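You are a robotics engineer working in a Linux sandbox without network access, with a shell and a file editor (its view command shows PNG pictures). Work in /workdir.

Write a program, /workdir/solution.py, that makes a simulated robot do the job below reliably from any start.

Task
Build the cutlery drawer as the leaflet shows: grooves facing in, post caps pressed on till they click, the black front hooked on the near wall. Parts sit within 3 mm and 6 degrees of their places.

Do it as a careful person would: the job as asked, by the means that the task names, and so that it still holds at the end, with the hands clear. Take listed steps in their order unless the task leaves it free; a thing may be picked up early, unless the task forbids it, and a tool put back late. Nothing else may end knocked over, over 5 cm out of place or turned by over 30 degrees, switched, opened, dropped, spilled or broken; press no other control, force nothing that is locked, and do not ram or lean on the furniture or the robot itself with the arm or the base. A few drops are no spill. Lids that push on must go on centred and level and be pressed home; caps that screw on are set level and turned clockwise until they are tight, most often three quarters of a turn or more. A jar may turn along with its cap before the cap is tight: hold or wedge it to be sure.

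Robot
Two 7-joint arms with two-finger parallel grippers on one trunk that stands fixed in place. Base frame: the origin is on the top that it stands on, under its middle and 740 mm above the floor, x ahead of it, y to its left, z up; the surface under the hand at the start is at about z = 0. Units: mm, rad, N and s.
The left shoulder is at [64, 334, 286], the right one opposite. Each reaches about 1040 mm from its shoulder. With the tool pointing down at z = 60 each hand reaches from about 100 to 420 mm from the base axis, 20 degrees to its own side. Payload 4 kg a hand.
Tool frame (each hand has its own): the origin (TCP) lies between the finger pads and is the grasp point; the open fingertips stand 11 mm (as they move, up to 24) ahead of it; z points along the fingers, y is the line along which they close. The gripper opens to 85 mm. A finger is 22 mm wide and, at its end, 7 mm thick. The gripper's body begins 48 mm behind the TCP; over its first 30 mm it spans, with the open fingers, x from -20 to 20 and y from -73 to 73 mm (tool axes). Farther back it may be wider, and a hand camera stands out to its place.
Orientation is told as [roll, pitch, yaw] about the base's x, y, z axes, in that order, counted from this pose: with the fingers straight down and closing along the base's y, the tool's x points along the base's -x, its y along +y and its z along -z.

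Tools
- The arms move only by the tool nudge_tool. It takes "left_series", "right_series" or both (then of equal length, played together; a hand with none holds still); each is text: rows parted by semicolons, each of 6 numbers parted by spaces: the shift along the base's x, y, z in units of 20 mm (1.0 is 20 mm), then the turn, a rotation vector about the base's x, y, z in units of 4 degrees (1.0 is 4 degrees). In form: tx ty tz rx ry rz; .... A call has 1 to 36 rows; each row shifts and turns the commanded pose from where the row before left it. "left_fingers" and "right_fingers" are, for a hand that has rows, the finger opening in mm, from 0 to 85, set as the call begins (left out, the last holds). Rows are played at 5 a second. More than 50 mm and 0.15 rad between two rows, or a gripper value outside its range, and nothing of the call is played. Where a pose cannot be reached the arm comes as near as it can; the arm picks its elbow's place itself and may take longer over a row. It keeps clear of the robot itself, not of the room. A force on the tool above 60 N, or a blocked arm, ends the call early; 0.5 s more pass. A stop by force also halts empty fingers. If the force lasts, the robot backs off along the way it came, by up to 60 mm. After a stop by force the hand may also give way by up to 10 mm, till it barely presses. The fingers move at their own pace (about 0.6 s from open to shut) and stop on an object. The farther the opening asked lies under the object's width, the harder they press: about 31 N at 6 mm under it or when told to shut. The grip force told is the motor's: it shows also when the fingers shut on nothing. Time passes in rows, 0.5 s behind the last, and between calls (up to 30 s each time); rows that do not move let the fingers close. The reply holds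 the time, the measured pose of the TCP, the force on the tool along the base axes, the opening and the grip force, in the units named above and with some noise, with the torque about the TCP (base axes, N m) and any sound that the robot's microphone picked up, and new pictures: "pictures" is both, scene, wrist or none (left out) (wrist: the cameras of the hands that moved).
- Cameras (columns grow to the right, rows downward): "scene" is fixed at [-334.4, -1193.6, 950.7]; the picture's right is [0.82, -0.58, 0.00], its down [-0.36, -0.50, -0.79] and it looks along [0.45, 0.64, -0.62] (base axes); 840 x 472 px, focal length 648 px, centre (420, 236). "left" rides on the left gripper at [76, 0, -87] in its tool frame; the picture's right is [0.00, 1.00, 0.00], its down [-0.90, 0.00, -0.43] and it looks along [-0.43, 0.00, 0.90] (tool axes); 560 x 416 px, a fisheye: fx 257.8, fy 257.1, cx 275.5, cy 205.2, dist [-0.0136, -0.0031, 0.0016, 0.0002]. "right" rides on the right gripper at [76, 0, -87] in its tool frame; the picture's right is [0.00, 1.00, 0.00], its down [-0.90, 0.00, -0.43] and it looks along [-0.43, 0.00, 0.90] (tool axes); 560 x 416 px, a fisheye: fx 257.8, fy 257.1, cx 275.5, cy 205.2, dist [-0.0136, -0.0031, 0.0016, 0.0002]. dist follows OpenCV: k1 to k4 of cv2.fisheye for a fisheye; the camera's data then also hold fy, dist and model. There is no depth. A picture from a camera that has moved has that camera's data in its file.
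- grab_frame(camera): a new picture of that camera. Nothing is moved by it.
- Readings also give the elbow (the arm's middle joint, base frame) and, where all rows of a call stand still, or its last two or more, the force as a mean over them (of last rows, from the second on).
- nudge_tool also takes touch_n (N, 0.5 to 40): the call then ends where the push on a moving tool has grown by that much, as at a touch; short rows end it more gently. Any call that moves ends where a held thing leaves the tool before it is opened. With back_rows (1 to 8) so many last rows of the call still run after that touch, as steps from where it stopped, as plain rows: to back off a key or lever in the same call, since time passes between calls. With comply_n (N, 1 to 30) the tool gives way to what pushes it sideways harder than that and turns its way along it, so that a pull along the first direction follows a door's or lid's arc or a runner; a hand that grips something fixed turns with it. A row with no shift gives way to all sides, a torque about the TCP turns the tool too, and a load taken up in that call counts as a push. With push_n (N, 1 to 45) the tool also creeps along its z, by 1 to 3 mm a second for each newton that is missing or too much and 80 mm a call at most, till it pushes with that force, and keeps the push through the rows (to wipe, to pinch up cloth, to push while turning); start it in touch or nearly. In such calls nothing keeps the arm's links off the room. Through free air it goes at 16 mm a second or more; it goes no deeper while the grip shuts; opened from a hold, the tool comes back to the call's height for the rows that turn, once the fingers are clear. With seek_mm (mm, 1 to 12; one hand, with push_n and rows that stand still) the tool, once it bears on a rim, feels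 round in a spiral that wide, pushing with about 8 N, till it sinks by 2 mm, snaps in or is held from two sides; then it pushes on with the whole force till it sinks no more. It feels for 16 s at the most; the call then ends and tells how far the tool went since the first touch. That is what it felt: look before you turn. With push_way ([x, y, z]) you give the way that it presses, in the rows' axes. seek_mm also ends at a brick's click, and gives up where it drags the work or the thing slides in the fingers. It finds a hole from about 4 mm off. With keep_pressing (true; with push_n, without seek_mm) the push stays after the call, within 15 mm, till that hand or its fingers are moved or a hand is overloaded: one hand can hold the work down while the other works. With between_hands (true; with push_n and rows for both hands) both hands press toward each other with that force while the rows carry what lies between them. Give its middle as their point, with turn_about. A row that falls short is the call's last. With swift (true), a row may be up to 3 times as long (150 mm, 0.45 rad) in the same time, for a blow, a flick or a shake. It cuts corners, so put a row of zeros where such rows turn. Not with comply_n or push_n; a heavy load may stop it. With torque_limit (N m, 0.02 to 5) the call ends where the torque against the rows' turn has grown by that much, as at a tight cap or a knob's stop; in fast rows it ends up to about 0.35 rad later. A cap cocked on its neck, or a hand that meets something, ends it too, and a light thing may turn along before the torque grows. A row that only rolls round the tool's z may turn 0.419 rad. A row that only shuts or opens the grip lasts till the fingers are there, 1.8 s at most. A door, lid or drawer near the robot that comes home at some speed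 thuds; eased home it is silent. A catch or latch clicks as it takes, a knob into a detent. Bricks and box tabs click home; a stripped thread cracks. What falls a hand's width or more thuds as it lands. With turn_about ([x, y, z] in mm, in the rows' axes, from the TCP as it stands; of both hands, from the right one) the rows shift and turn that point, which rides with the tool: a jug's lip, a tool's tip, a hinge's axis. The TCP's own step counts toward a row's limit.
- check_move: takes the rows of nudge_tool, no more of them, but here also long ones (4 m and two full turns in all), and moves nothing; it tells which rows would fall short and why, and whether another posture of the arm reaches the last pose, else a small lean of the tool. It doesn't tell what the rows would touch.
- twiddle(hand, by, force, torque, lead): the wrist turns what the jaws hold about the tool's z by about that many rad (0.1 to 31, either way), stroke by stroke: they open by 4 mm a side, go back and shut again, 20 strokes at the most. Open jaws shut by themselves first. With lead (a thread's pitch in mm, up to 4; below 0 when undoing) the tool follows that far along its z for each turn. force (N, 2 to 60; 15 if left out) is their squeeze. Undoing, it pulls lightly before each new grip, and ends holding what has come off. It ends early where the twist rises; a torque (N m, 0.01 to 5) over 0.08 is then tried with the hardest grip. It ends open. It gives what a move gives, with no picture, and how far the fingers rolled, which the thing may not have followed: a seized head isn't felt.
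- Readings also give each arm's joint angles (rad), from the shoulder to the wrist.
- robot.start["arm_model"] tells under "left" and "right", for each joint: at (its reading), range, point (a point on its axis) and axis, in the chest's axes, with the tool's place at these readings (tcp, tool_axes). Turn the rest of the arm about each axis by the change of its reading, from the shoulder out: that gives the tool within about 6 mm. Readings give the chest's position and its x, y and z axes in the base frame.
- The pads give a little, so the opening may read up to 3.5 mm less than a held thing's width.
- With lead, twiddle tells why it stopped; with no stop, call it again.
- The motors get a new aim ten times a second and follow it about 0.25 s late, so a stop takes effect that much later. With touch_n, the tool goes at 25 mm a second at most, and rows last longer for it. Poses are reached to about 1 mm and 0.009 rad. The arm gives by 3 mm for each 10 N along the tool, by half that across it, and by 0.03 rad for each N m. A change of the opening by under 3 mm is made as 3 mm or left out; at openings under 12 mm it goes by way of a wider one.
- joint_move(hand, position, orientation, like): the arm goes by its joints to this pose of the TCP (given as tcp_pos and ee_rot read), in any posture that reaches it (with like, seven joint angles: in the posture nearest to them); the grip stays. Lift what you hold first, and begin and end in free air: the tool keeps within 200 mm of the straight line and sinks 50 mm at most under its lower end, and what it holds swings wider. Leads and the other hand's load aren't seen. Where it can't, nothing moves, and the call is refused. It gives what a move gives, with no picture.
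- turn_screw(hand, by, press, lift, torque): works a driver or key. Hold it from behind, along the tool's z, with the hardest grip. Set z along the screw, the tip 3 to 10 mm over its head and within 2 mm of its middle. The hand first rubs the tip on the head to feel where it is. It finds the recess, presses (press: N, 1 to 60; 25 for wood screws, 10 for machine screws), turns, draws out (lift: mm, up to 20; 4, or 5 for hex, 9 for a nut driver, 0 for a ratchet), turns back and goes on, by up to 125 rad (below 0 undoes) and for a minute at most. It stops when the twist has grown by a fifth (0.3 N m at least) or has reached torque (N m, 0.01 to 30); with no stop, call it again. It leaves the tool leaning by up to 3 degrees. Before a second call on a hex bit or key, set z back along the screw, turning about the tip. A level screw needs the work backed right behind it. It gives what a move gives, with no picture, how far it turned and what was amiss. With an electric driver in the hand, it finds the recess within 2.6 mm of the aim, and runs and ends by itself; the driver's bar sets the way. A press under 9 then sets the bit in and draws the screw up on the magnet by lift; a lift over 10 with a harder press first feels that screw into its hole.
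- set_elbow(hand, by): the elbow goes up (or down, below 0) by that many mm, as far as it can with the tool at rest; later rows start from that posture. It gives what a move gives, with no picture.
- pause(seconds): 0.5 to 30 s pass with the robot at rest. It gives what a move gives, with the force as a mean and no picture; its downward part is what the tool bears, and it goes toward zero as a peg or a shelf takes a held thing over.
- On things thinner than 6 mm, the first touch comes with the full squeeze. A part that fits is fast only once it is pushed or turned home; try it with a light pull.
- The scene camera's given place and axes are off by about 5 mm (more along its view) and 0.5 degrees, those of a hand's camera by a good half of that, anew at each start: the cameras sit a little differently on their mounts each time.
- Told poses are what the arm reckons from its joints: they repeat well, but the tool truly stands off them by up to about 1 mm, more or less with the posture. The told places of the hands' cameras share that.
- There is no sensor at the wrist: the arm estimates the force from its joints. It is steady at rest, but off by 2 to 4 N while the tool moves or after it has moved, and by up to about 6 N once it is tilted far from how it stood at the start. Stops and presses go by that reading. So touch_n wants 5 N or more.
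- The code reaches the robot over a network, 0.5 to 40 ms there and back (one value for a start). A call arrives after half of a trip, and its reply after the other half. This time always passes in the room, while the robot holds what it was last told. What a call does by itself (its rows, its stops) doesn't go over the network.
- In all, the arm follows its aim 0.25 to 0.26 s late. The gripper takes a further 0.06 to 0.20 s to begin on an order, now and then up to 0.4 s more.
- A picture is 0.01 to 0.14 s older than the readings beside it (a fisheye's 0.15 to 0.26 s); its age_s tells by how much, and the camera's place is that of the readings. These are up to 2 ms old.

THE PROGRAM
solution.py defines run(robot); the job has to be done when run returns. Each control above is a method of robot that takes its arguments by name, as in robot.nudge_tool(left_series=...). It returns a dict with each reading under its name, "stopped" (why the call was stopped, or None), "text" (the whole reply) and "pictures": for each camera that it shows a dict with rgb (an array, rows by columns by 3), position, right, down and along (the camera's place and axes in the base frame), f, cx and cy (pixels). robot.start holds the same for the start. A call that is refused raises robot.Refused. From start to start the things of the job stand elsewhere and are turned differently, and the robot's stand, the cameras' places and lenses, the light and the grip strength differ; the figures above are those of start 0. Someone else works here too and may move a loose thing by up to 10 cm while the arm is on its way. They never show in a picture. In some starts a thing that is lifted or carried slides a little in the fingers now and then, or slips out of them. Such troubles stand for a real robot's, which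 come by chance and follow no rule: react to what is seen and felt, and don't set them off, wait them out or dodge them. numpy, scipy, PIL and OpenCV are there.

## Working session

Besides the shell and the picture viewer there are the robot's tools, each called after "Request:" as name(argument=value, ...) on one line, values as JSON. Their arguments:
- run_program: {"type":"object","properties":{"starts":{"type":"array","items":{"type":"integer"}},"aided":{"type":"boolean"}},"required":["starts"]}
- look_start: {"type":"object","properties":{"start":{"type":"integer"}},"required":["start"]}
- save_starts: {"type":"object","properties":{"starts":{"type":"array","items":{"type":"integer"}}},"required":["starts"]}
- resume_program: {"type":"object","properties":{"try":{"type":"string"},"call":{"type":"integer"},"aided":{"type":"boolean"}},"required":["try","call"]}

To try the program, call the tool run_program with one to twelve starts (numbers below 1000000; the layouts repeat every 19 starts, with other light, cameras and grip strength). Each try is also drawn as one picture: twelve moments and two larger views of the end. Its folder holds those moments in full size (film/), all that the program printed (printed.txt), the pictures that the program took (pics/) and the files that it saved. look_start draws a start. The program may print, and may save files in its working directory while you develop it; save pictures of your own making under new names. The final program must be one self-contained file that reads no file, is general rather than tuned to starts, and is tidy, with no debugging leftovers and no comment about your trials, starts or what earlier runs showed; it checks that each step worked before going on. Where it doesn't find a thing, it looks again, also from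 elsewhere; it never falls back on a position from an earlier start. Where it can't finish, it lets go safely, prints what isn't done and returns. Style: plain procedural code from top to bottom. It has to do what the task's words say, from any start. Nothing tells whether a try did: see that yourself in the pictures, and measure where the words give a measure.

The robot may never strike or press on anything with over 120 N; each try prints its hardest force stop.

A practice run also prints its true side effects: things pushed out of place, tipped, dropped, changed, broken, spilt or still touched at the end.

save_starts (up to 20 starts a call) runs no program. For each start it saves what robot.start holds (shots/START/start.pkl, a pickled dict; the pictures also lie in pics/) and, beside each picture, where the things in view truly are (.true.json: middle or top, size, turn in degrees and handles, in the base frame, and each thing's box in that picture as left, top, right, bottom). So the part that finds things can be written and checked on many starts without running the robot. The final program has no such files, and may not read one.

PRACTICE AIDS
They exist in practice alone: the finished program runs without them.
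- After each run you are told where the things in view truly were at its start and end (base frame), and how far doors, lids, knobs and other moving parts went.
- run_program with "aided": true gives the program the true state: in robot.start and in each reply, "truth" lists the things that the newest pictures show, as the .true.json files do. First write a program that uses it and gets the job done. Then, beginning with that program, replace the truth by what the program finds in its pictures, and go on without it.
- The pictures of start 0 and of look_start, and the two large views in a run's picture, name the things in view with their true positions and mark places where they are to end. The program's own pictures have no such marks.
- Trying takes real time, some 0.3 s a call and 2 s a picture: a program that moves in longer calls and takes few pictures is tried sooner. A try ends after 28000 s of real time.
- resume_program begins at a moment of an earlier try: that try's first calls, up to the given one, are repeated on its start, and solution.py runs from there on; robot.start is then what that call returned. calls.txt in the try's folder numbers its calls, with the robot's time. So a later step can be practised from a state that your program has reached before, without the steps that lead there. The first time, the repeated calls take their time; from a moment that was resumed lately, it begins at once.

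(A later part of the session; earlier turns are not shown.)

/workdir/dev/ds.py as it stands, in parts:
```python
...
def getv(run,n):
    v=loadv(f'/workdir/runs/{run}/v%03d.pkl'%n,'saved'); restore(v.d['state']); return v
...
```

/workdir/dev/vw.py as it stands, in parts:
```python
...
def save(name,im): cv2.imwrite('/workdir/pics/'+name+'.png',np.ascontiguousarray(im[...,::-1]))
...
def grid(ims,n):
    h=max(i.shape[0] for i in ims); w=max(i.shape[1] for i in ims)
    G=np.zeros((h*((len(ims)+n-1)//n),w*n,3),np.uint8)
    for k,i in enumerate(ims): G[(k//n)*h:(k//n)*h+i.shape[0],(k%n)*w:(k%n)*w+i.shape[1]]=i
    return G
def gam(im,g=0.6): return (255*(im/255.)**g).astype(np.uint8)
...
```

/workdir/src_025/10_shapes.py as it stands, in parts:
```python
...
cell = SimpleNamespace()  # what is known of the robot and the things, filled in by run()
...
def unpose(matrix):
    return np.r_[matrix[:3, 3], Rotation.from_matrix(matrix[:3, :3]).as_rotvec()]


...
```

```bash
cd /workdir; sed -n 1,330p src/50_steps.py
```

```text
# ---------------------------------------------------------------- getting to know the bench

def turn_to(hand, tool):
    return abs(wrap(heading(tool) - heading(cell.aim[hand])))


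def viewpoint(hand, point, height, yaws):
    """The easiest pose that has the hand's camera over the point, or as near to that as the arm can."""
    points, outward = hand_points(85), unit(point[:2] - cell.shoulder[hand][:2])
    for shift in (0, 30, -30, 60, -60, 100, -100, 150, -150, 200, -200):
        tools = [pose(*(point[:2] + shift * outward), height, rz=yaw) @ pose(-25) @ DOWN for yaw in yaws]
        costs = [easy(hand, tool, points) + 0.1 * turn_to(hand, tool) for tool in tools]
        if np.isfinite(min(costs)):
            return tools[int(np.argmin(costs))]
    raise Trouble("the %s hand cannot look there" % hand)


def nearest_hand(point):
    return min(HANDS, key=lambda hand: np.linalg.norm(point[:2] - cell.shoulder[hand][:2]))


def look_over(hand, point, height, yaws=np.arange(8) * np.pi / 4):
    travel(hand, viewpoint(hand, point, height, yaws), fingers=85)
    return look(hand)


def look_about(stands):
    """The views from those of the (hand, point, height, yaws) that can be reached."""
    views = []
    for stand in stands:
        with suppress(Trouble):
            views.append(look_over(*stand))
    if not views:
        raise Trouble("no hand gets to a place to look from")
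    return views


def find_drawer():
    """Finds the drawer's bottom from high up and returns the views taken."""
    views = []
    for x, y in ((365, 250), (365, 480), (520, 200)):
        for hand in HANDS[::-1]:
            cell.parked = dict.fromkeys(HANDS, True)
            views.append(look_over(hand, np.array([x, y * np.sign(cell.shoulder[hand][1])]), 400, [0]))
        cell.parked = dict.fromkeys(HANDS, False)
        score, drawer = max((spot_drawer(view) for view in views[-2:]), key=lambda find: find[0])
        if score > 0.55:
            cell.drawer = drawer
            return views
    raise Trouble("the drawer's bottom was not found")


def calibrate(hand, views):
    """Finds how the hand's camera truly sits, and its white, from views of the drawer's bottom."""
    def arrange(values):
        for view in views:
            view.camera = view.told @ pose(*values[:6])
        return [(view, BOTTOM, cell.drawer @ pose(*values[6:9], rz=values[9]), ()) for view in near]

    near = [view for view in views if np.linalg.norm(view.tool[:2, 3] - cell.drawer[:2, 3]) < 600]
    values, _, found = settle(arrange, np.zeros(10), (3, 3, 4, 0.007, 0.007, 0.007, 8, 8, 1, 0.05),
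                              (12, 12, 12, 8, 8, 8, 5, 5, 3, 3, 2, 1.5))
    if found.mean() < 0.5:
        raise Trouble("the %s camera does not make out the drawer's bottom" % hand)
    cell.mount[hand], cell.drawer = pose(*values[:6]), arrange(values)[0][2]
    cell.drawer_for[hand] = cell.drawer
    plate = apply(cell.drawer, box_points([(-70, 70, -110, 110, FLOOR, FLOOR)], 10))
    cell.white[hand] = np.median([np.median(sample(view.rgb, project(view, plate[visible(view, plate)])), 0)
                                  for view in near if visible(view, plate).sum() > 100], 0)


def bench_spots(hand, shift=(0, 0, 0)):
    """The places round the drawer, on this hand's side, where parts are looked for."""
    spots = [(0, -440, 0), (-110, -290, 0), (-180, -80, 0), (-180, 90, 0), (-90, 325, 0), (50, 325, 0)]
    return [point for point in apply(cell.drawer, np.add(spots, shift)) if nearest_hand(point) == hand]


def survey():
    """Looks over the drawer and round it with both hands, and takes stock of the loose parts."""
    views = find_drawer()
    for hand in HANDS[::-1]:
        spots, middle = bench_spots(hand), cell.drawer[:3, 3]
        stands = [(hand, point, 240, [0]) for point in spots if point[1] < middle[1]]
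        stands += [(hand, middle, height, [heading(cell.drawer) + yaw])
                   for yaw, height in ((np.pi / 2, 215), (0, 130), (-np.pi / 2, 215))]
        stands += [(hand, point, 240, [0]) for point in spots if point[1] >= middle[1]]
        views += look_about(stands)
        calibrate(hand, [view for view in views if view.hand == hand])
    cell.leaflets = leaflet_edge(views)
    take_stock(views, cell.drawer @ pose(-100, -40), (620, 1300))
    cell.slots = [part for part in cell.loose if part.form in RAILS]


def search_near(centre):
    """Looks round a place from two sides, and takes stock there anew."""
    views = look_about([(nearest_hand(centre), centre + shift, 230) for shift in ((0, 45, 0), (0, -45, 0))])
    cell.loose = [part for part in cell.loose if np.linalg.norm(part.at[:2, 3] - centre[:2]) > 110]
    take_stock(views, pose(*centre[:2]), (560, 560))


def search_bench(attempt):
    """Looks over the whole bench again, from other places at each attempt. Returns the views."""
    shift = apply(pose(rz=2.1 * attempt), (0, 70, 0))
    stands = [(hand, point, 290) for hand in HANDS[::-1] for point in bench_spots(hand, shift)]
    views = look_about(stands + [(nearest_hand(cell.drawer[:3, 3]), cell.drawer[:3, 3] + shift / 2, 250)])
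    cell.loose = []
    take_stock(views, cell.drawer @ pose(-100, -40), (620, 1300))
    return views


# ---------------------------------------------------------------- choosing a grip

def handling(depth, spare, offsets, turns, rims):
    return SimpleNamespace(depth=depth, spare=spare, offsets=offsets, turns=turns, rims=rims)


# For each form: how far down the fingertips take it and how much wider they open; where along it
# they may take it (towards the camera, best first); in how many turns it fits its seat; and how far
# above its seat it has something to enter.
HANDLING = {
    LONG_WALL: handling(26, 18, (0, 12, -12), 1, (60,)),
    SHORT_WALL: handling(24, 18, (-6, -14, 8), 1, (60,)),
    LONG_DIVIDER: handling(24, 20, (0, 12, -12), 2, (60,)),
    CROSS_DIVIDER: handling(22, 20, (19, 22), 2, (60, 21)),
    BIN: handling(12, 16, (0, 15, -15), 2, (60, 42)),
    CAP: handling(12, 16, (0,), 12, ()),
    FRONT: handling(12, 20, (0, 15, -15, 30, -30), 1, (14,))}
TILTS = (0, 2.5, -2.5, 5, -5, 9, -9, 16, -16, 24, -24, 32, -32, 40, -40, 47, -47)


def grips(form):
    """Tool poses in the part's frame, each with a cost and the width that is gripped."""
    way = HANDLING[form]
    places = [(1.2 * np.sqrt(rank), pose(offset), form.size[1]) for rank, offset in enumerate(way.offsets)]
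    if form is BIN:  # or by one of its walls
        places += [(4, pose(*side * np.array(wall[:2]), rz=wall[2]), 2.2)
                   for wall in ((38.4, 0, np.pi / 2), (0, 26.4, 0)) for side in (-1, 1)]
    turns = np.arange(0, 360, 15 if form is CAP else 180) * DEG
    for (cost, place, width), turn, tilt in itertools.product(places, turns, TILTS):
        height = form.size[2] - way.depth + 11 * abs(np.sin(tilt * DEG))
        tips = pose(rz=turn) @ place @ pose(z=height, ry=tilt * DEG)
        grip = tips @ DOWN @ pose(z=-finger_lead(width))
        if form in (SHORT_WALL, CROSS_DIVIDER):  # from beyond its end, the camera sees less well where that is
            cost += max(0, abs(apply(grip, CAMERA)[0]) - form.size[0] / 2) / 3
        yield cost + abs(tilt) / 8, grip, width


def lookout(part, grip):
    """The pose over a grip from which the camera has the part in view; of a board, the top face alone."""
    form, above = part.form, raised(grip, 65 + part.form.size[0] / 6)
    eye, limit = apply(above, CAMERA)[0], form.size[0] / 2 - 14
    return part.at @ pose((np.clip(eye, -limit, limit) - eye) * (form in BOARDS)) @ above


def bumps(tool, points, things):
    """Whether the points of a hand that comes straight down to this pose meet one of the things."""
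    points = apply(tool, points)
    points = points[points[:, 2] < 110]
    return any(inside(form.bulk - (0, 0, 0, 0, 100, 0), apply(np.linalg.inv(at), points), (2.5, 2.5, 1.5)).any()
               for form, at in things if np.linalg.norm(at[:2, 3] - tool[:2, 3]) < 330)


def alike(first, second):
    change = unpose(between(first, second))
    return np.linalg.norm(change[:3]) < 15 and np.linalg.norm(change[3:]) < 0.2


def cheapest_first(plans):
    return sorted((plan for plan in plans if plan.cost < np.inf), key=lambda plan: plan.cost)


def workable(plan):
    """Whether the hand has reach and room for a plan, both at the part and at the seat."""
    part = plan.part
    points = hand_points(plan.wide)
    take, put = part.at @ plan.grip, cell.drawer @ plan.seat @ plan.grip
    stops = [raised(tool, up) for tool in (take, put) for up in (0, 25, 85)] + [lookout(part, plan.grip)]
    return (all(np.isfinite(easy(plan.hand, tool, points)) for tool in stops)
            and not bumps(take, points, scenery()) and not bumps(put, points, scenery(part)))


def plan_grip(part, seat):
    """The hand, the grip and the turn of the seat that are easiest both at the part and at the seat, or None."""
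    form, way, plans = part.form, HANDLING[part.form], []
    seats = [seat @ pose(rz=2 * np.pi * k / way.turns) for k in range(way.turns)]
    hull = hand_points(form.size[1] + way.spare)[::11]
    for hand, (cost, grip, width) in itertools.product(HANDS, grips(form)):
        take = part.at @ grip
        cost += easy(hand, take, hull) + 0.3 * cell.parked[hand] + 0.1 * turn_to(hand, take)
        if not np.isfinite(cost):
            continue
        cost -= 1.5 * alike(cell.aim[hand], lookout(part, grip))
        cost += sum(1 + 2 * (abs(tool[:3, 1] @ take[:3, 1]) > 0.92) for tool in cell.shunned
                    if np.linalg.norm(tool[:3, 3] - take[:3, 3]) < 8)
        for turned in seats:
            put = cell.drawer @ turned @ grip
            twist = abs(posture(hand, put)[3] - posture(hand, take)[3])
            plans.append(SimpleNamespace(cost=cost + easy(hand, put, hull) + 0.08 * twist, part=part, form=form,
                                         hand=hand, grip=grip, width=width, wide=width + way.spare, seat=turned))
    return next(filter(workable, cheapest_first(plans)), None)


def next_plan(form):
    """Shares the parts of this form out among their free seats, and returns the plan for the first."""
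    plans = [[plan_grip(part, seat) for part in in_stock(form)] for seat in free_seats(form)]
    pairs = linear_sum_assignment(np.array([[plan.cost if plan else 1e3 for plan in row] for row in plans]))
    chosen = [plans[seat][part] for seat, part in zip(*pairs) if plans[seat][part]]
    if chosen:
        return chosen[0]
    if len(in_stock(form)) < len(free_seats(form)):
        raise Lost("a %s is missing" % form.name)
    write_off(in_stock(form)[0])  # to be stood up somewhere else
    raise Trouble("no hand can take the %s straight to its place" % form.name)


# ---------------------------------------------------------------- picking up and putting back

def approach(form):
    """Goes to a part of this form and measures it from close by. Returns the plan for it."""
    plan = next_plan(form)
    for _ in range(6):
        part, hand, above = plan.part, plan.hand, lookout(plan.part, plan.grip)
        cell.shunned.append(part.at @ plan.grip)  # till the hand has got there
        travel(hand, above, fingers=max(45, plan.wide))
        cell.shunned.pop()
        if not find_near(part, look(hand)):
            search_near(part.at[:3, 3])
            plan = next_plan(form)
            continue
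        trace("pre", form.name, hand, np.round(unpose(part.at), 2), np.round(unpose(between(DOWN, plan.grip)), 2), plan.width)
        plan = plan_grip(part, plan.seat) or next_plan(form)
        if plan.hand == hand and alike(above, lookout(plan.part, plan.grip)):
            return plan
    raise Lost("the %s is not clearly seen" % form.name)


def write_off(part):
    """Takes a part out of the stock, to be looked for where it was."""
    cell.loose.remove(part)
    cell.astray.append(Part(part.form, part.at))


def close_on(load):
    """Shuts the fingers on a part. Its plan becomes the load, and tells how the part is held."""
    hand = load.hand
    play(hand, [cell.aim[hand]] * 3, max(0, load.width - 8))
    miss = unpose(between(load.part.at @ load.grip, measured(hand))) * (1, 0, 1, 0, 1, 0)  # the jaws centre it sideways
    load.held = np.linalg.inv(load.grip @ pose(*miss))
    load.origin, cell.load = measured(hand) @ load.held, load
    cell.loose, cell.astray = ([part for part in parts if part is not load.part] for parts in (cell.loose, cell.astray))


def reach_in(plan):
    """Moves the open hand the last of the way to a part. Returns whether it got there; if not, it has drawn back."""
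    hand, start, tool = plan.hand, cell.aim[plan.hand], plan.part.at @ plan.grip
    if not glide(hand, tool, 4, touch_n=7):
        return True
    there = between(measured(hand), tool)[2, 3] < 4  # the fingertips may touch what the part stands on or beside
    glide(hand, backed(measured(hand), 1) if there else start, 10)
    return there


def pick_up(load):
    """Takes a standing part as planned and lifts it."""
    hand, tool = load.hand, load.part.at @ load.grip
    play(hand, steps(cell.aim[hand], raised(tool, 60), 25), load.wide)
    stopped = glide(hand, raised(tool, HANDLING[load.form].depth + 4), 25)
    anchor(hand)
    if stopped or not reach_in(load):
        cell.shunned.append(tool)
        write_off(load.part)
        raise Trouble("the fingers met something on their way to the %s" % load.form.name)
    close_on(load)
    carry(load, steps(cell.aim[hand], raised(tool, 20), 7) + steps(raised(tool, 20), raised(tool, 100), 27))


def holds(load):
    return abs(opening(load.hand) - load.width) < min(3.6, 0.6 * load.width)


def carry(load, poses, **options):
    """Moves the hand that has a load, and checks that it still has it."""
    stopped = play(load.hand, poses, **options)
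    if not holds(load):
        raise Trouble("the %s is not in the fingers" % load.form.name)
    return stopped


def tool_for(load, at):
    return at @ np.linalg.inv(load.held)


def transport(load, at):
    """Takes the load through free air to a pose."""
    travel(load.hand, tool_for(load, at))
    if not holds(load):
        raise Trouble("the %s is not in the fingers" % load.form.name)


def bring(load, at, length=5.0, **options):
    return carry(load, steps(cell.aim[load.hand], tool_for(load, at), length), **options)


def height_over(load, goal):
    return (measured(load.hand) @ load.held)[2, 3] - goal[2, 3]


def wiggle(load, start, drop, size):
    """Lets the load feel its way down by so much, swaying along, across and about the vertical."""
    poses, lever = [], max(80, load.form.size[0] / 2)
    for k in range(1, 49):
        fade, down = size * min(1, k / 3, (48 - k) / 6), np.interp(k, (0, 39, 48), (0, 0.6 * drop, drop))
        along, across, turn = fade * np.sin(k * np.array([0.7, 0.93, 0.52])) * (2.0, 1.4, 0.7)
        poses.append(tool_for(load, raised(start, -down) @ pose(along, across, rz=turn / lever)))
    carry(load, poses)


def toe_in(load, rim, size):
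    """Lets a board feel its way into its two slots, one end after the other. Each end goes in
    drawn back from its slot's bottom, since an end that catches only turns the board in the fingers."""
    side, poses = np.sign(apply(np.linalg.inv(load.held), (10, 0, 0))[0]), []
    for k in range(69):
        first = np.interp(k, (0, 32, 68), (2.5, -7.5, -10))
        second = np.interp(k, (0, 32, 68), (12, 4.5, -10))
        along = np.interp(k, (30, 34, 62, 68), (-1.3, 1.2, 1.2, 0))
        across = 2.2 * size * min(1, k / 2, (68 - k) / 6) * np.sin(0.85 * k)
        lean = side * (second - first) / load.form.size[0]
        poses.append(tool_for(load, rim @ pose(side * along, across, (first + second) / 2, ry=lean)))
```

```bash
cd /workdir; sed -n 331,600p src/50_steps.py; cat dev/ds.py; cat dev/rec.py
```

```text
    carry(load, poses)


def lower(load, goal, size):
    """Lowers the load into its seat, feeling its way at each rim. Returns whether it got down."""
    hand, rims = load.hand, HANDLING[load.form].rims
    for rim in rims:
        slots = load.form in BOARDS and rim == rims[0]
        start = raised(goal, rim + (7 if slots else 2.5))
        if bring(load, start, touch_n=12):
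            trace("lowered", rim, height_over(load, goal), True)
            return False
        anchor(hand)
        free = force(hand)
        if slots:
            toe_in(load, raised(goal, rim), size)
        else:
            wiggle(load, start, 12, size)
        push = (force(hand) - free)[:2]
        trace("pushed", np.round(push, 1), height_over(load, goal) - rim)
        if height_over(load, goal) > rim - 4:
            return False
        goal = pose(*np.clip(0.3 * push, -1.5, 1.5) * (np.abs(push) > 2)) @ goal
    touch_down(load, goal)
    trace("lowered", 0, height_over(load, goal), False)
    return height_over(load, goal) < (3 if load.form in BOARDS else 7)


def touch_down(load, goal):
    """Lowers the load till it rests on something, at the latest a little under its goal."""
    if not bring(load, raised(goal, min(2.5, height_over(load, goal))), touch_n=12):
        bring(load, raised(goal, -5), 2, touch_n=10)


def let_go(load, back=45, up=0):
    """Opens the fingers and draws the hand away, back along its axis or up."""
    hand, tool = load.hand, measured(load.hand)
    play(hand, [tool] * 3, load.wide)
    if cell.load is load:
        cell.load = None
    glide(hand, raised(backed(tool, back), up), 14)
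    anchor(hand)


def set_down(load, at):
    """Stands the load in a rack or on the bench, and lets go of it."""
    transport(load, raised(at, 125))
    bring(load, raised(at, 50), 25)
    if abs(at[2, 3] - RACK) < 2 and lean_of(at) < 5 * DEG:
        bring(load, raised(at, RAIL - RACK + 3), touch_n=10)
        wiggle(load, raised(at, height_over(load, at) + 1), 10, 1.2)
    touch_down(load, at)
    trace("set down", height_over(load, at))
    let_go(load)


def ease_up(load, height, pull, away):
    """Lifts the load gently to a height. If it holds fast, it is let go where it was, and the hand is drawn away."""
    at = cell.aim[load.hand] @ load.held
    if at[2, 3] < height and bring(load, at_height(at, height), touch_n=pull):
        bring(load, at, touch_n=8)
        let_go(load, *away)
        cell.astray.append(Part(load.form, at, 1.0))
        raise Trouble("the %s is stuck" % load.form.name)


def put_back(load):
    """Puts the load back where it was taken from, which sets it straight again."""
    ease_up(load, RIM + 15, 6 if load.form is CAP else 8, (0, 40))
    set_down(load, load.origin)
    if hasattr(load, "seat"):
        cell.loose.append(load.part)
    else:
        cell.astray.append(Part(load.form, load.origin, 1.0))


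# ---------------------------------------------------------------- measuring over the drawer

def sight_drawer(view, others):
    """The drawer's pose as this view sees it, and where the built boards stand within their play."""
    def placed(values):
        drawer, shifts = cell.drawer_for[view.hand] @ pose(*values[:6]), values[6:].reshape(-1, 2)
        return [(BOTTOM, drawer)] + [(form, drawer @ seat @ pose(*shift))
                                     for (form, seat), shift in zip(cell.built, shifts)]

    def arrange(values):
        things = placed(values)
        return [(view, form, at, [other for other in things + others if other[1] is not at])
                for form, at in things if form in BOARDS + [BOTTOM]]

    spread = [0.8, 0.8, 0.15, 0.0004, 0.0004, 0.003]
    spread += [slack * (form in BOARDS) for form, _ in cell.built for slack in (0.8, 0.4)]
    values, _, found = settle(arrange, np.zeros(len(spread)), spread, (8, 5, 3, 2, 1.5))
    trace("drawer", np.round(values[:3], 1), np.round(values[3:6] / DEG, 2), len(found), round(found.mean(), 2), np.round(values[6:14], 1))
    if found.mean() < 0.4:
        raise Trouble("the drawer is not clearly seen")
    return placed(values)


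def upper_edges(form, depth):
    """The edges of the form's faces that look up, down to this depth under its top."""
    edges = form.edges
    return edges[(edges[:, 2:, 2] > 0).any(1) & (edges[:, 0, 2] >= form.size[2] - depth)]


def cross_edge(load):
    """The middle and the outward direction of the edge across a held board's outline that lies under the camera."""
    edges = upper_edges(load.form, 0)
    edges = edges[edges[:, 1, 1] != 0]
    x, outward = edges[:, 0, 0], (edges[:, 2] + edges[:, 3]) * (1, 1, 0)
    ahead = apply(np.linalg.inv(load.held), CAMERA)[0] - x
    faces_eye = outward[:, 0] * ahead > 0
    best = np.argmin(np.abs(ahead) + 20 * faces_eye)
    return edges[x == x[best], 0].mean(0), outward[best]


def shift_along(load, view):
    """How far along its x a held board lies from where it is reckoned: where it first ends, going outward."""
    (middle, outward), at = cross_edge(load), view.tool @ load.held
    points = middle + np.outer((-0.8, -0.4, 0, 0.4, 0.8), (0, 1, 0))
    if not visible(view, apply(at, points)).all():
        return 0.0
    scale = np.linalg.norm(np.diff(project(view, apply(at, [middle, middle + outward])), axis=0))
    shifts = np.arange(-18 * scale, 18 * scale) / 4 / scale
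    colours = sample(view.rgb, project(view, apply(at, points[:, None] + shifts[:, None] * outward))).mean(0)
    contrast = colour_steps(colours[None])[1][0]
    capped = np.minimum(contrast, 2.5)
    peaks = (contrast[12:-1] >= contrast[11:-2]) & (contrast[12:-1] > contrast[13:])
    merit = peaks * (capped[12:-1] - np.maximum.accumulate(capped)[:-13])
    best = 12 + merit.argmax()
    best += contrast[best:best + 14].argmax() if contrast[best:best + 14].max() > 3 * contrast[best] else 0
    return shifts[best] * outward[0]


def sight_load(load, views):
    """Measures where the load sits in the fingers, taking it to be level."""
    def fitted(slide):
        return settle(lambda v: [(view, seen, view.tool @ pose(*v) @ load.held, ()) for view in views],
                      np.zeros(6), (along, 1, slide, 0, 0, 0.008), reaches)[0]

    form, edges, along, reaches = load.form, upper_edges(load.form, 13), 1.5, (12, 8, 4, 2)
    if form in BOARDS:  # first by its sides, then by an edge across it
        edges = edges[(edges[:, 1, 0] != 0) & (np.abs(edges[:, 0, 1]) == form.size[1] / 2)]
        along, reaches = 0, (6, 4, 3, 2)
    seen = replace(form, edges=edges)
    has_slid = form in (BIN, CAP) and fitted(3)[2] > 4
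    trace("held", has_slid, np.round(fitted(3 * has_slid)[:3], 2))
    load.held = pose(*fitted(3 * has_slid)) @ load.held
    if form in BOARDS:
        trace("shift", np.round([shift_along(load, view) * np.sign(load.held[0, 0]) for view in views], 1))
        load.held = load.held @ pose(np.median([shift_along(load, view) for view in views]))


# ---------------------------------------------------------------- fitting a part

def line_up(load, things):
    """The load's seat; for a divider, moved so that its ends are over the grooves as the walls now stand."""
    drawer = things[0][1]
    if load.form.colour != "brown":
        return drawer @ load.seat
    walls = [(seat, at) for (form, seat), (_, at) in zip(cell.built, things[1:]) if form.cuts]
    ends = []
    for end in apply(load.seat, np.outer((-0.5, 0.5), load.form.size * (1, 0, 0))):
        seat, at = min(walls, key=lambda wall: abs(apply(np.linalg.inv(wall[0]), end)[1]))
        ends.append(apply(at @ np.linalg.inv(seat), end))
    along = ends[1] - ends[0]
    return pose(*np.mean(ends, 0), rz=np.arctan2(along[1], along[0]))


def feel_height(load, goal):
    """Rests a held board lightly on the rim beside its slots, which tells how far it has slid down in the fingers."""
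    rim = at_height(goal, RIM) @ pose(0, 9)
    bring(load, raised(rim, height_over(load, rim)))
    bring(load, raised(rim, -4.5), 2, touch_n=8)
    slid = height_over(load, rim)
    trace("sag", slid)
    load.held = load.held @ pose(z=-max(slid, 0))
    bring(load, raised(rim, 12))
    if not -2.5 < slid < 9:
        raise Trouble("the %s has slid in the fingers" % load.form.name)


def take_aim(load):
    """Takes the load over its seat and measures both in one picture. Returns the pose it is to get to.
    A board is seen against three backgrounds, and the front is held clear of the posts."""
    form, views = load.form, []
    hover = at_height(cell.drawer_for[load.hand] @ load.seat, 102)
    shifts = [(4, -12, 4), (-4, 19, 4), (0, 9, -5)] if form in BOARDS else [(0, -3.5 * (form is FRONT), 0)]
    transport(load, hover @ pose(*shifts[0]))
    for shift in shifts:
        bring(load, hover @ pose(*shift), 12)
        views.append(look(load.hand))
    sight_load(load, views)
    goal = line_up(load, sight_drawer(views[-1], [(form, views[-1].tool @ load.held)]))
    if form in BOARDS:
        feel_height(load, goal)
        sight_load(load, views)
    return goal


def press_on(load, goal):
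    """Finds the peg with the cap and presses the cap on. Returns whether it clicked."""
    hand, clicks = load.hand, cell.clicks
    bring(load, raised(goal, 13), touch_n=10)
    anchor(hand)
    bring(load, raised(goal, 8.5), 2, touch_n=7)
    for feel in ({"seek_mm": 5}, {}):  # a cap that slips straight onto its peg leaves nothing to feel for
        sank = play(hand, [cell.aim[hand]] * (5 if feel else 12), push_n=36, push_way=[0, 0, -1], **feel)
        cell.aim[hand] = measured(hand)
        trace("pressed", height_over(load, goal), np.round(between(goal, measured(hand) @ load.held)[:2, 3], 1))
        if cell.clicks > clicks:
            return True
        if sank or height_over(load, goal) > 3:
            break
    play(hand, [cell.aim[hand]] * 3)
    return cell.clicks > clicks


def seen_seated(view, form, seat):
    things = sight_drawer(view, [(form, cell.drawer @ seat)])
    values, _, found = settle(lambda v: [(view, form, things[0][1] @ seat @ pose(*v), things)],
                              np.zeros(6), (1, 0.7, 3, 0.003, 0.02 * (form is not CAP), 0.005), (6, 4, 3, 2, 2))
    trace("built", np.round(values[:3], 1), np.round(values[3:] / DEG, 2), len(found), round(found.mean(), 2))
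    return found.mean() > 0.4 and values[2] + abs(values[4]) * form.size[0] / 2 < 5


def seated(hand, form, seat):
    """Looks at a fitted part from one side of it, or from both. Returns whether it is in its seat."""
    inward = seat[:3, 1] * (-np.sign(seat[:3, 3] @ seat[:3, 1]) or 1.0)
    for aside in (70, -45, 30):
        point = apply(cell.drawer, seat[:3, 3] + aside * inward)
        with suppress(Trouble):
            if seen_seated(look_over(hand, point, 200, heading(cell.aim[hand]) + np.arange(8) * np.pi / 4), form, seat):
                return True
    return False


def cap_is_home(seat):
    """Feels with shut fingertips for a cap left on this peg and presses it. Returns whether it is there and home."""
    touches = []
    for hand, turn, tilt in itertools.product(HANDS, np.arange(8) * np.pi / 4, np.array([0, 16, -16, 32, -32]) * DEG):
        tips = pose(z=CAP.size[2], rz=turn) @ pose(ry=tilt) @ pose(-10 * np.sign(tilt))  # their lowest edge on the cap
        tool = cell.drawer_for[hand] @ seat @ tips @ DOWN @ pose(z=-finger_lead(0))
        touches.append((easy(hand, tool, hand_points(0)) + 6 * abs(tilt), hand, tool))
    _, hand, tool = min(touches, key=lambda touch: touch[0])
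    travel(hand, raised(tool, 30), fingers=0)
    glide(hand, raised(tool, -4.5), 2, touch_n=7)
    felt = -2 < measured(hand)[2, 3] - tool[2, 3] < 4
    trace("!felt", bool(felt), measured(hand)[2, 3] - tool[2, 3])
    if felt:
        play(hand, [cell.aim[hand]] * 12, push_n=36, push_way=[0, 0, -1])
        cell.aim[hand] = measured(hand)
    glide(hand, raised(tool, 30), 14)
    anchor(hand)
    clicked = cell.clicks > len(SEATS[CAP]) - len(free_seats(CAP))  # each cap clicks once
    return felt and clicked and seated(hand, CAP, seat)
# offline dataset access
import sys,pickle,glob,os,time
sys.path.insert(0,'/workdir/dev')
for f in sorted(glob.glob('/workdir/src/[1-9]*.py')): exec(compile(open(f).read(),f,'exec'))
from vw import save,up,grid,gam
cell.swing_sign={'left':-1,'right':1}; cell.drawer_for={}; cell.mount={h:np.eye(4) for h in HANDS}; cell.drawer=None; cell.shunned=[]; cell.slots=[]; cell.astray=[]
def loadv(f,mount=None):
    d=pickle.load(open(f,'rb')); p=dict(d['picture']); p['rgb']=cv2.imdecode(p['png'],cv2.IMREAD_COLOR)
    if mount=='saved': cell.mount[d['hand']]=d['mount']
    v=make_view(d['hand'],p,d['tool'],d['width']); v.tag=d['tag']; v.u8=p['rgb']; v.file=f; v.d=d; v.n=int(f[-7:-4]); return v
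def views(run,mount=None): return [loadv(f,mount) for f in sorted(glob.glob(f'/workdir/runs/{run}/v[0-9]*.pkl'))]
def truth(run): return pickle.load(open(f'/workdir/runs/{run}/truth.pkl','rb'))
RUNS=['007_start0','007_start5']+['009_start%d'%k for k in (1,2,4,7,12,15,16,17)]
FORM={'long drawer wall':LONG_WALL,'short drawer wall':SHORT_WALL,'long divider':LONG_DIVIDER,'cross divider':CROSS_DIVIDER,'drawer bin':BIN,'post cap':CAP,'hook-on drawer front':FRONT}
def true_pose(t):
    f=FORM[t['name']]; c=t['centre']; z=t['foot_top_z'][0]; y=t['yaw']*DEG
    if f is BIN: return pose(c[0],c[1],z,rz=y+np.pi/2)
    if f is FRONT: return pose(c[0],c[1],z,rz=y)@pose(0,2.5)
    if f in (LONG_WALL,SHORT_WALL): return pose(c[0],c[1],z,rz=y+np.pi)
    return pose(c[0],c[1],z,rz=y)
def true_things(run):
    T=truth(run); out=[]
    for t in T['things']:
        if t['name'] in FORM:
            p=true_pose(t)
            if not any(f is FORM[t['name']] and np.linalg.norm(q[:3,3]-p[:3,3])<5 for f,q in out): out.append((FORM[t['name']],p))
    return T['D'],out
def calviews(run):
    M=pickle.load(open('/workdir/dev/mounts.pkl','rb'))
    for h in HANDS: cell.mount[h]=M[run,h]
    return views(run)
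def draw(v,things,s=2,crop=None,g=0.7,others=None):
    im=gam(up(v.u8,s),g).copy()
    for f,at in things:
        e=edges_in_view(v,f,at,[o for o in (things if others is None else others) if o[1] is not at])
        for u in project(v,apply(at,e[:,0])): cv2.circle(im,(int(round((u[0]+.5)*s-.5)),int(round((u[1]+.5)*s-.5))),0 if s<3 else 1,(255,0,255),-1)
    if crop: im=im[crop[1]*s:crop[3]*s,crop[0]*s:crop[2]*s]
    return im
def setwhite(V,D):
    cell.white={}
    for h in HANDS:
        v=[v for v in V if v.hand==h and v.tag=='cal'][0]
        P=apply(D,box_points([(-70,70,-110,110,12.2,12.3)],10)); ok=visible(v,P)
        cell.white[h]=np.median(sample(v.rgb,project(v,P[ok])),0)
WANT=[LONG_WALL]*2+[SHORT_WALL]*2+[LONG_DIVIDER]+[CROSS_DIVIDER]*3+[BIN]*2+[CAP]*4+[FRONT]
np.set_printoptions(suppress=True, linewidth=200)
def trace(*a): print('#',*[round(float(x), 2) if isinstance(x, (float, np.floating)) else x for x in a])
def restore(s):
    for k,v in s.items(): setattr(cell,k,v)
    cell.built=[(FORMS[i],l) for i,l in s['built']]; cell.loose=[Part(FORMS[i],a) for i,a in s['loose']]
    cell.slots=[Part(FORMS[i],a) for i,a in s.get('slots',[])]; cell.searched=[]; cell.astray=[Part(FORMS[i],a) for i,a in s.get('astray2',[])]
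    cell.load=s.get('load') and SimpleNamespace(**{**s['load'],'form':FORMS[s['load']['form']]})
def getv(run,n):
    v=loadv(f'/workdir/runs/{run}/v%03d.pkl'%n,'saved'); restore(v.d['state']); return v
def surveyviews(run):
    restore(pickle.load(open(f'/workdir/runs/{run}/s00.pkl','rb')))
    return [v for v in (loadv(f) for f in sorted(glob.glob(f'/workdir/runs/{run}/v[0-9]*.pkl'))[:19]) if v.tag=='look_over' and not v.d['state']['loose']]
def allviews(runs,pred):
    for run in runs:
        for f in sorted(glob.glob(f'/workdir/runs/{run}/v[0-9]*.pkl')):
            d=pickle.load(open(f,'rb'))
            if pred(d): yield run,getv(run,int(f[-7:-4]))
def loadform(d): return (d['state'].get('load') or {}).get('form')
TN={v:k for k,v in FORM.items()}
def true_of(v,form,at):
    c=apply(at,(0,0,form.size[2]/2)); T=[t for t in v.d['truth'] if t['name']==TN[form]]
    return min(T,key=lambda t:np.linalg.norm(t['centre']-c)) if T else None
R15=['015_start%d'%k for k in (19,20,24,34,21,23,27,25)]
R13=['012_start0','012_start1','013_start0','013_start1','013_start5','013_start15']
def index(runs):
    out=[]
    for run in runs:
        p=f'/workdir/runs/{run}/index.pkl'
        if not os.path.exists(p):
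            L=[]
            for f in sorted(glob.glob(f'/workdir/runs/{run}/v[0-9]*.pkl')):
                d=pickle.load(open(f,'rb')); L.append((int(f[-7:-4]),d['tag'],loadform(d),len(d['state']['built']),bool(d.get('truth')),d['tool'][2,3]))
            pickle.dump(L,open(p,'wb'))
        out+=[(run,*r) for r in pickle.load(open(p,'rb'))]
    return out


# ======== development harness (not part of the final program) ========
import pickle as _pk, time as _tm, os as _os, re as _re, sys as _sys
_make_view = make_view
_N = [0]
def _load():
    l = getattr(cell, 'load', None)
    return l and {**vars(l), 'form': FORMS.index(l.form), 'part': l.part.at}
def _state():
    return dict(mount=dict(cell.mount), drawer=cell.drawer, white=dict(getattr(cell, 'white', {})), aim=dict(cell.aim), parked=dict(cell.parked),
                built=[(FORMS.index(f), l) for f, l in getattr(cell, 'built', [])], loose=[(FORMS.index(p.form), p.at) for p in getattr(cell, 'loose', [])],
                slots=[(FORMS.index(p.form), p.at) for p in cell.slots], astray2=[(FORMS.index(p.form), p.at) for p in cell.astray], leaflets=cell.leaflets, drawer_for=dict(cell.drawer_for), shoulder=cell.shoulder, twist_sign=cell.twist_sign, load=_load())
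_TN = {'long wall': 'long drawer wall', 'short wall': 'short drawer wall', 'long divider': 'long divider', 'cross divider': 'cross divider', 'bin': 'drawer bin', 'post cap': 'post cap', 'front': 'hook-on drawer front'}
def make_view(hand, picture, tool, width):
    _N[0] += 1
    ok, png = cv2.imencode('.png', np.asarray(picture['rgb']))
    f = _sys._getframe(2)
    if f.f_back.f_code.co_name == 'look_about': f = f.f_back.f_back
    truth = cell.reading.get('truth')
    _pk.dump(dict(hand=hand, picture={**{k: v for k, v in picture.items() if k != 'rgb'}, 'png': png}, tool=tool, width=width,
                  mount=cell.mount[hand], drawer=cell.drawer, tag=f.f_code.co_name, t=cell.reading['time_s'], state=_state(), truth=truth), open('v%03d.pkl' % _N[0], 'wb'))
    note_ = ''
    l = getattr(cell, 'load', None)
    if truth and l:
        c = apply(tool @ l.held, (0, 0, l.form.size[2] / 2))
        near = [t for t in truth if t.get('name') == _TN[l.form.name] and 'centre' in t]
        if near:
            t = min(near, key=lambda t: np.linalg.norm(np.array(t['centre']) - c))
            note_ = 'true-est %s tilt %s foot %s' % (np.round((np.array(t['centre']) - c) @ (tool @ l.held)[:3, :3], 1), t.get('tilt'), t.get('foot_top_z'))
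    log('  view', _N[0], f.f_code.co_name, note_)
    v = _make_view(hand, picture, tool, width); v.n = _N[0]
    return v
_LOG = open('log.txt', 'w')
def log(*a): print(*a, file=_LOG); _LOG.flush()
def trace(*a): log('#', *[round(float(x), 2) if isinstance(x, (float, np.floating)) else x for x in a])
np.set_printoptions(suppress=True, linewidth=200)
_play = play
def play(hand, poses, fingers=None, **options):
    want = poses[-1]
    r = _play(hand, poses, fingers, **options)
    m = measured(hand); R = cell.reading
    extra = [l for l in R['text'].split('\n') if l.strip() and not l.startswith(('left', 'right', 'time', 'chest', 'truth'))]
    log('  %5.1f' % R['time_s'], hand[0], len(poses), 'to', np.round(want[:3, 3], 1), 'err', np.round(m[:3, 3] - want[:3, 3], 1), np.round(unpose(m @ np.linalg.inv(want))[3:] / DEG, 1),
        'F', R[hand + '_ft_force'], 'M', R[hand + '_moment'], 'w', R[hand + '_width'], 'E', int(np.linalg.norm(np.array(R[hand + '_elbow']) - posture(hand, m)[0])), 'J', *np.round(R[hand + '_joint angles'], 1), options or '', [e.split('; the commanded')[0][:200] for e in extra[:6]] or '')
    return r
_fit_part = fit_part
def fit_part(form):
    log('=====', len(cell.built), form.name, cell.reading['time_s'], 'cpu', round(_tm.process_time()))
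    _pk.dump(_state(), open('s%02d.pkl' % len(cell.built), 'wb'))
    return _fit_part(form)
_locate = locate
def locate(lost):
    form, place = lost.form, middle_of(lost)
    try:
        part = _locate(lost); place = middle_of(part)
    finally:
        near = [t for t in cell.reading.get('truth') or [] if t.get('name') == _TN[form.name] and 'centre' in t]
        for t in sorted(near, key=lambda t: np.linalg.norm(np.array(t['centre'])[:2] - place[:2]))[:1]:
            trace('truly', t['centre'], 'tilt', t.get('tilt'), 'yaw', t.get('yaw'), t.get('foot_top_z'))
    return part
```

```bash
cd /workdir; ls dev | head -100; grep -n -E "TROUBLE|located|rescue|LOST|=====|view" runs/027_start141/log.txt | sed -n 1,140p | cut -c1-200 | grep -v "look_round\|take_aim" | head -80
```

```text
cal0.py
cal3.npy
caps_check.png
drop.py
ds.py
ed.py
ev.py
ev2.py
ev2.sh
fake.py
leaf_check.png
lg.sh
lint.py
lo.py
mounts.pkl
o.png
rec.py
rs.py
sm.sh
t_132.py
t_block.py
t_cap.py
vw.py
x1.py
x2.py
x3.py
x4.py
x5.py
x6.py
x7.py
x8.py
x9.py
xlib.py
8:  view 1 look_over 
12:  view 2 look_over 
17:  view 3 survey 
19:  view 4 survey 
21:  view 5 survey 
24:  view 6 survey 
27:  view 7 survey 
30:  view 8 survey 
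33:  view 9 survey 
40:  view 10 survey 
43:  view 11 survey 
46:  view 12 survey 
50:  view 13 survey 
52:  view 14 survey 
53:===== 0 long wall 91.7 cpu 25
59:  view 15 approach 
93:  view 19 look_over 
96:===== 1 long wall 173.8 cpu 27
103:  view 20 approach 
138:  view 24 look_over 
141:===== 2 short wall 239.6 cpu 28
147:  view 25 approach 
155:# TROUBLE the short wall is not in the fingers
156:# LOST [ 260. -524.  134.]
213:# located short wall [ 263.3 -481.8   42.9] [  0. -31.  59.] 0.97 0.55
214:# rescue cross divider right 6.0 [ 0.    0.   44.26  3.14  0.    0.  ] [ 104.36 -735.91    0.42    0.      0.     -1.05]
268:# located cross divider [ 104.2 -735.4   20.7] [-0. -1. 89.] 1.19 0.54
311:# located short wall [ 262.6 -485.8   45.6] [ -0. -21.  69.] 1.13 0.55
312:# TROUBLE no hand can stand the fallen short wall up
355:# located short wall [ 262.6 -481.6   42.7] [  0. -31.  59.] 1.0 0.56
356:# TROUBLE no hand can stand the fallen short wall up
399:# located short wall [ 262.7 -481.7   42.6] [ -0. -31.  59.] 0.98 0.55
400:# TROUBLE no hand can stand the fallen short wall up
443:# located short wall [ 262.4 -475.9   45.1] [ 0. -3. 87.] 0.96 0.55
484:# located short wall [ 262.6 -485.9   45.5] [ -0. -21.  69.] 1.16 0.58
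485:# TROUBLE no hand can stand the fallen short wall up
527:# located short wall [ 262.9 -485.9   45.7] [ -0. -21.  69.] 1.13 0.55
528:# TROUBLE no hand can stand the fallen short wall up
571:# located short wall [ 262.7 -476.1   44.7] [-0. -3. 87.] 0.94 0.55
612:# located short wall [ 258.  -464.2   40.6] [  6. -15.  74.] 0.85 0.59
665:# located short wall [ 262.8 -485.7   45.5] [ -0. -21.  69.] 1.15 0.58
666:# TROUBLE no hand can stand the fallen short wall up
708:# located short wall [ 262.6 -476.    44.7] [ 0. -3. 87.] 0.93 0.54
749:# located short wall [ 260.7 -481.6   43.4] [  0. -31.  59.] 0.96 0.58
750:# TROUBLE no hand can stand the fallen short wall up
792:# located short wall [ 260.  -482.    40.5] [  2. -31.  59.] 0.93 0.56
833:# located short wall [ 259.3 -467.9   59. ] [  3. -21.  69.] 0.83 0.59
887:# located short wall [ 263.2 -476.1   44.9] [ 0. -3. 87.] 0.98 0.57
888:# rescue short wall right 10.0 [ 0.    0.   75.8   3.14  0.    0.  ] [ 259.49 -523.3     4.07    0.      0.      0.  ]
944:# located short wall [ 258.1 -522.5   34.2] [ 0. -0. 90.] 1.26 0.67
946:  view 106 approach 
```

```bash
cd /workdir; cat > dev/x10.py <<'EOF'
from ds import *
import time
run='027_start141'
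V=[getv(run,n) for n in range(38,46)]
for v in V: print(v.n,v.tag,v.hand,np.round(v.tool[:3,3]))
v=getv(run,45)
for p in cell.loose: print(p.form.name,np.round(unpose(p.at),2))
print([ (p.form.name,np.round(unpose(p.at),1)) for p in cell.astray])
save(grid([gam(v.u8,0.7) for v in V[-4:]],2),'/workdir/dev/o.png') if True else None
EOF
cd dev; cat vw.py; python x10.py
```

```text
import sys,pickle,cv2,numpy as np,glob,os
def load(f): return pickle.load(open(f,'rb'))
def rays(pic,uv):
    uv=np.asarray(uv,float)
    x=(uv[...,0]-pic['cx'])/pic['f']; y=(uv[...,1]-pic['cy'])/pic.get('fy',pic['f'])
    if 'dist' in pic:
        k=pic['dist']; td=np.hypot(x,y); t=td.copy()
        for _ in range(8): t=td/(1+k[0]*t**2+k[1]*t**4+k[2]*t**6+k[3]*t**8)
        s=np.sin(t)/np.maximum(td,1e-9); d=np.stack([x*s,y*s,np.cos(t)],-1)
    else: d=np.stack([x,y,np.ones_like(x)],-1)
    return d@np.array([pic['right'],pic['down'],pic['along']])
def proj(pic,P):
    c=(np.asarray(P,float)-pic['position'])@np.array([pic['right'],pic['down'],pic['along']]).T
    if 'dist' in pic:
        k=pic['dist']; r=np.hypot(c[...,0],c[...,1]); t=np.arctan2(r,c[...,2])
        s=t*(1+k[0]*t**2+k[1]*t**4+k[2]*t**6+k[3]*t**8)/np.maximum(r,1e-9)
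        return np.stack([c[...,0]*s*pic['f']+pic['cx'],c[...,1]*s*pic['fy']+pic['cy']],-1)
    return np.stack([c[...,0]/c[...,2]*pic['f']+pic['cx'],c[...,1]/c[...,2]*pic['f']+pic['cy']],-1)
def plane(pic,o,eu,ev,w,h,res):
    u,v=np.meshgrid(np.arange(int(w/res))*res,np.arange(int(h/res))*res)
    P=np.array(o,float)+u[...,None]*np.array(eu,float)+v[...,None]*np.array(ev,float)
    m=proj(pic,P).astype(np.float32)
    return cv2.remap(np.ascontiguousarray(pic['rgb']),m[...,0],m[...,1],cv2.INTER_CUBIC)
def save(name,im): cv2.imwrite('/workdir/pics/'+name+'.png',np.ascontiguousarray(im[...,::-1]))
def up(im,s): return cv2.resize(im,None,fx=s,fy=s,interpolation=cv2.INTER_CUBIC)
def grid(ims,n):
    h=max(i.shape[0] for i in ims); w=max(i.shape[1] for i in ims)
    G=np.zeros((h*((len(ims)+n-1)//n),w*n,3),np.uint8)
    for k,i in enumerate(ims): G[(k//n)*h:(k//n)*h+i.shape[0],(k%n)*w:(k%n)*w+i.shape[1]]=i
    return G
def gam(im,g=0.6): return (255*(im/255.)**g).astype(np.uint8)
def top(pic,cx,cy,z,wx,wy,res,tick=10,g=0.75):
    """rows = +x, columns = +y"""
    im=gam(plane(pic,[cx-wx/2,cy-wy/2,z],[0,1,0],[1,0,0],wy,wx,res),g).copy()
    if tick:
        for k in range(-40,41):
            a=int(round((wy/2+k*tick)/res)); b=int(round((wx/2+k*tick)/res))
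            c=(255,0,0) if k==0 else (255,255,0)
            cv2.line(im,(a,0),(a,8 if k%5 else 16),c,1); cv2.line(im,(0,b),(8 if k%5 else 16,b),c,1)
            for j in range(-40,41):
                cv2.circle(im,(a,int(round((wx/2+j*tick)/res))),1,(255,0,0) if j==0 and k==0 else (0,255,255),-1)
    return im
def side(pic,c,eu,w,h,res,tick=5,g=0.6):
    eu=np.array(eu,float); o=np.array(c,float)-eu*w/2+np.array([0,0,h/2])
    im=gam(plane(pic,o,eu,[0,0,-1],w,h,res),g).copy()
    for k in range(-40,41):
        for j in range(-40,41):
            cv2.circle(im,(int(round((w/2+k*tick)/res)),int(round((h/2+j*tick)/res))),1,(255,0,0) if j==0 or k==0 else (0,255,255),-1)
    return im
38 look_round right [ 273. -439.  174.]
39 look_round right [ 221. -474.  174.]
40 look_round right [ 256. -508.  174.]
41 look_round right [ 306. -490.  174.]
42 look_round right [ 272. -444.  175.]
43 look_round right [ 220. -476.  175.]
44 look_round right [ 255. -515.  175.]
45 look_round right [ 305. -496.  175.]
post cap [ 126.33 -231.77    0.      0.      0.     -0.  ]
post cap [ 206.97 -260.39    0.01    0.      0.     -0.  ]
post cap [ 141.06 -183.77    0.      0.      0.     -0.  ]
cross divider [ 259.4  -610.79    3.78    0.      0.      0.  ]
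post cap [ 136.78 -389.39    0.      0.      0.     -0.  ]
short wall [ 259.49 -481.86    4.06    0.      0.      0.  ]
front [215.15  43.84   3.99  -0.    -0.    -1.57]
cross divider [ 260.32 -654.77    3.81    0.      0.      0.  ]
long divider [400.65  43.3    4.06   0.     0.     1.57]
bin [ 253.73 -753.05    0.      0.      0.      0.4 ]
bin [ 412.25 -540.23   -0.      0.      0.      0.1 ]
cross divider [ 104.18 -735.37    0.      0.      0.      2.1 ]
[]Traceback (most recent call last):
  File "/workdir/dev/x10.py", line 9, in <module>
    save(grid([gam(v.u8,0.7) for v in V[-4:]],2),'/workdir/dev/o.png') if True else None
    ~~~~^^^^^^^^^^^^^^^^^^^^^^^^^^^^^^^^^^^^^^^^^^^^^^^^^^^^^^^^^^^^^^
  File "/workdir/dev/vw.py", line 24, in save
    def save(name,im): cv2.imwrite('/workdir/pics/'+name+'.png',np.ascontiguousarray(im[...,::-1]))
                                   ~~~~~~~~~~~~~~~~^~~~~
numpy._core._exceptions._UFuncNoLoopError: ufunc 'add' did not contain a loop with signature matching types (dtype('<U14'), dtype('uint8')) -> None
```

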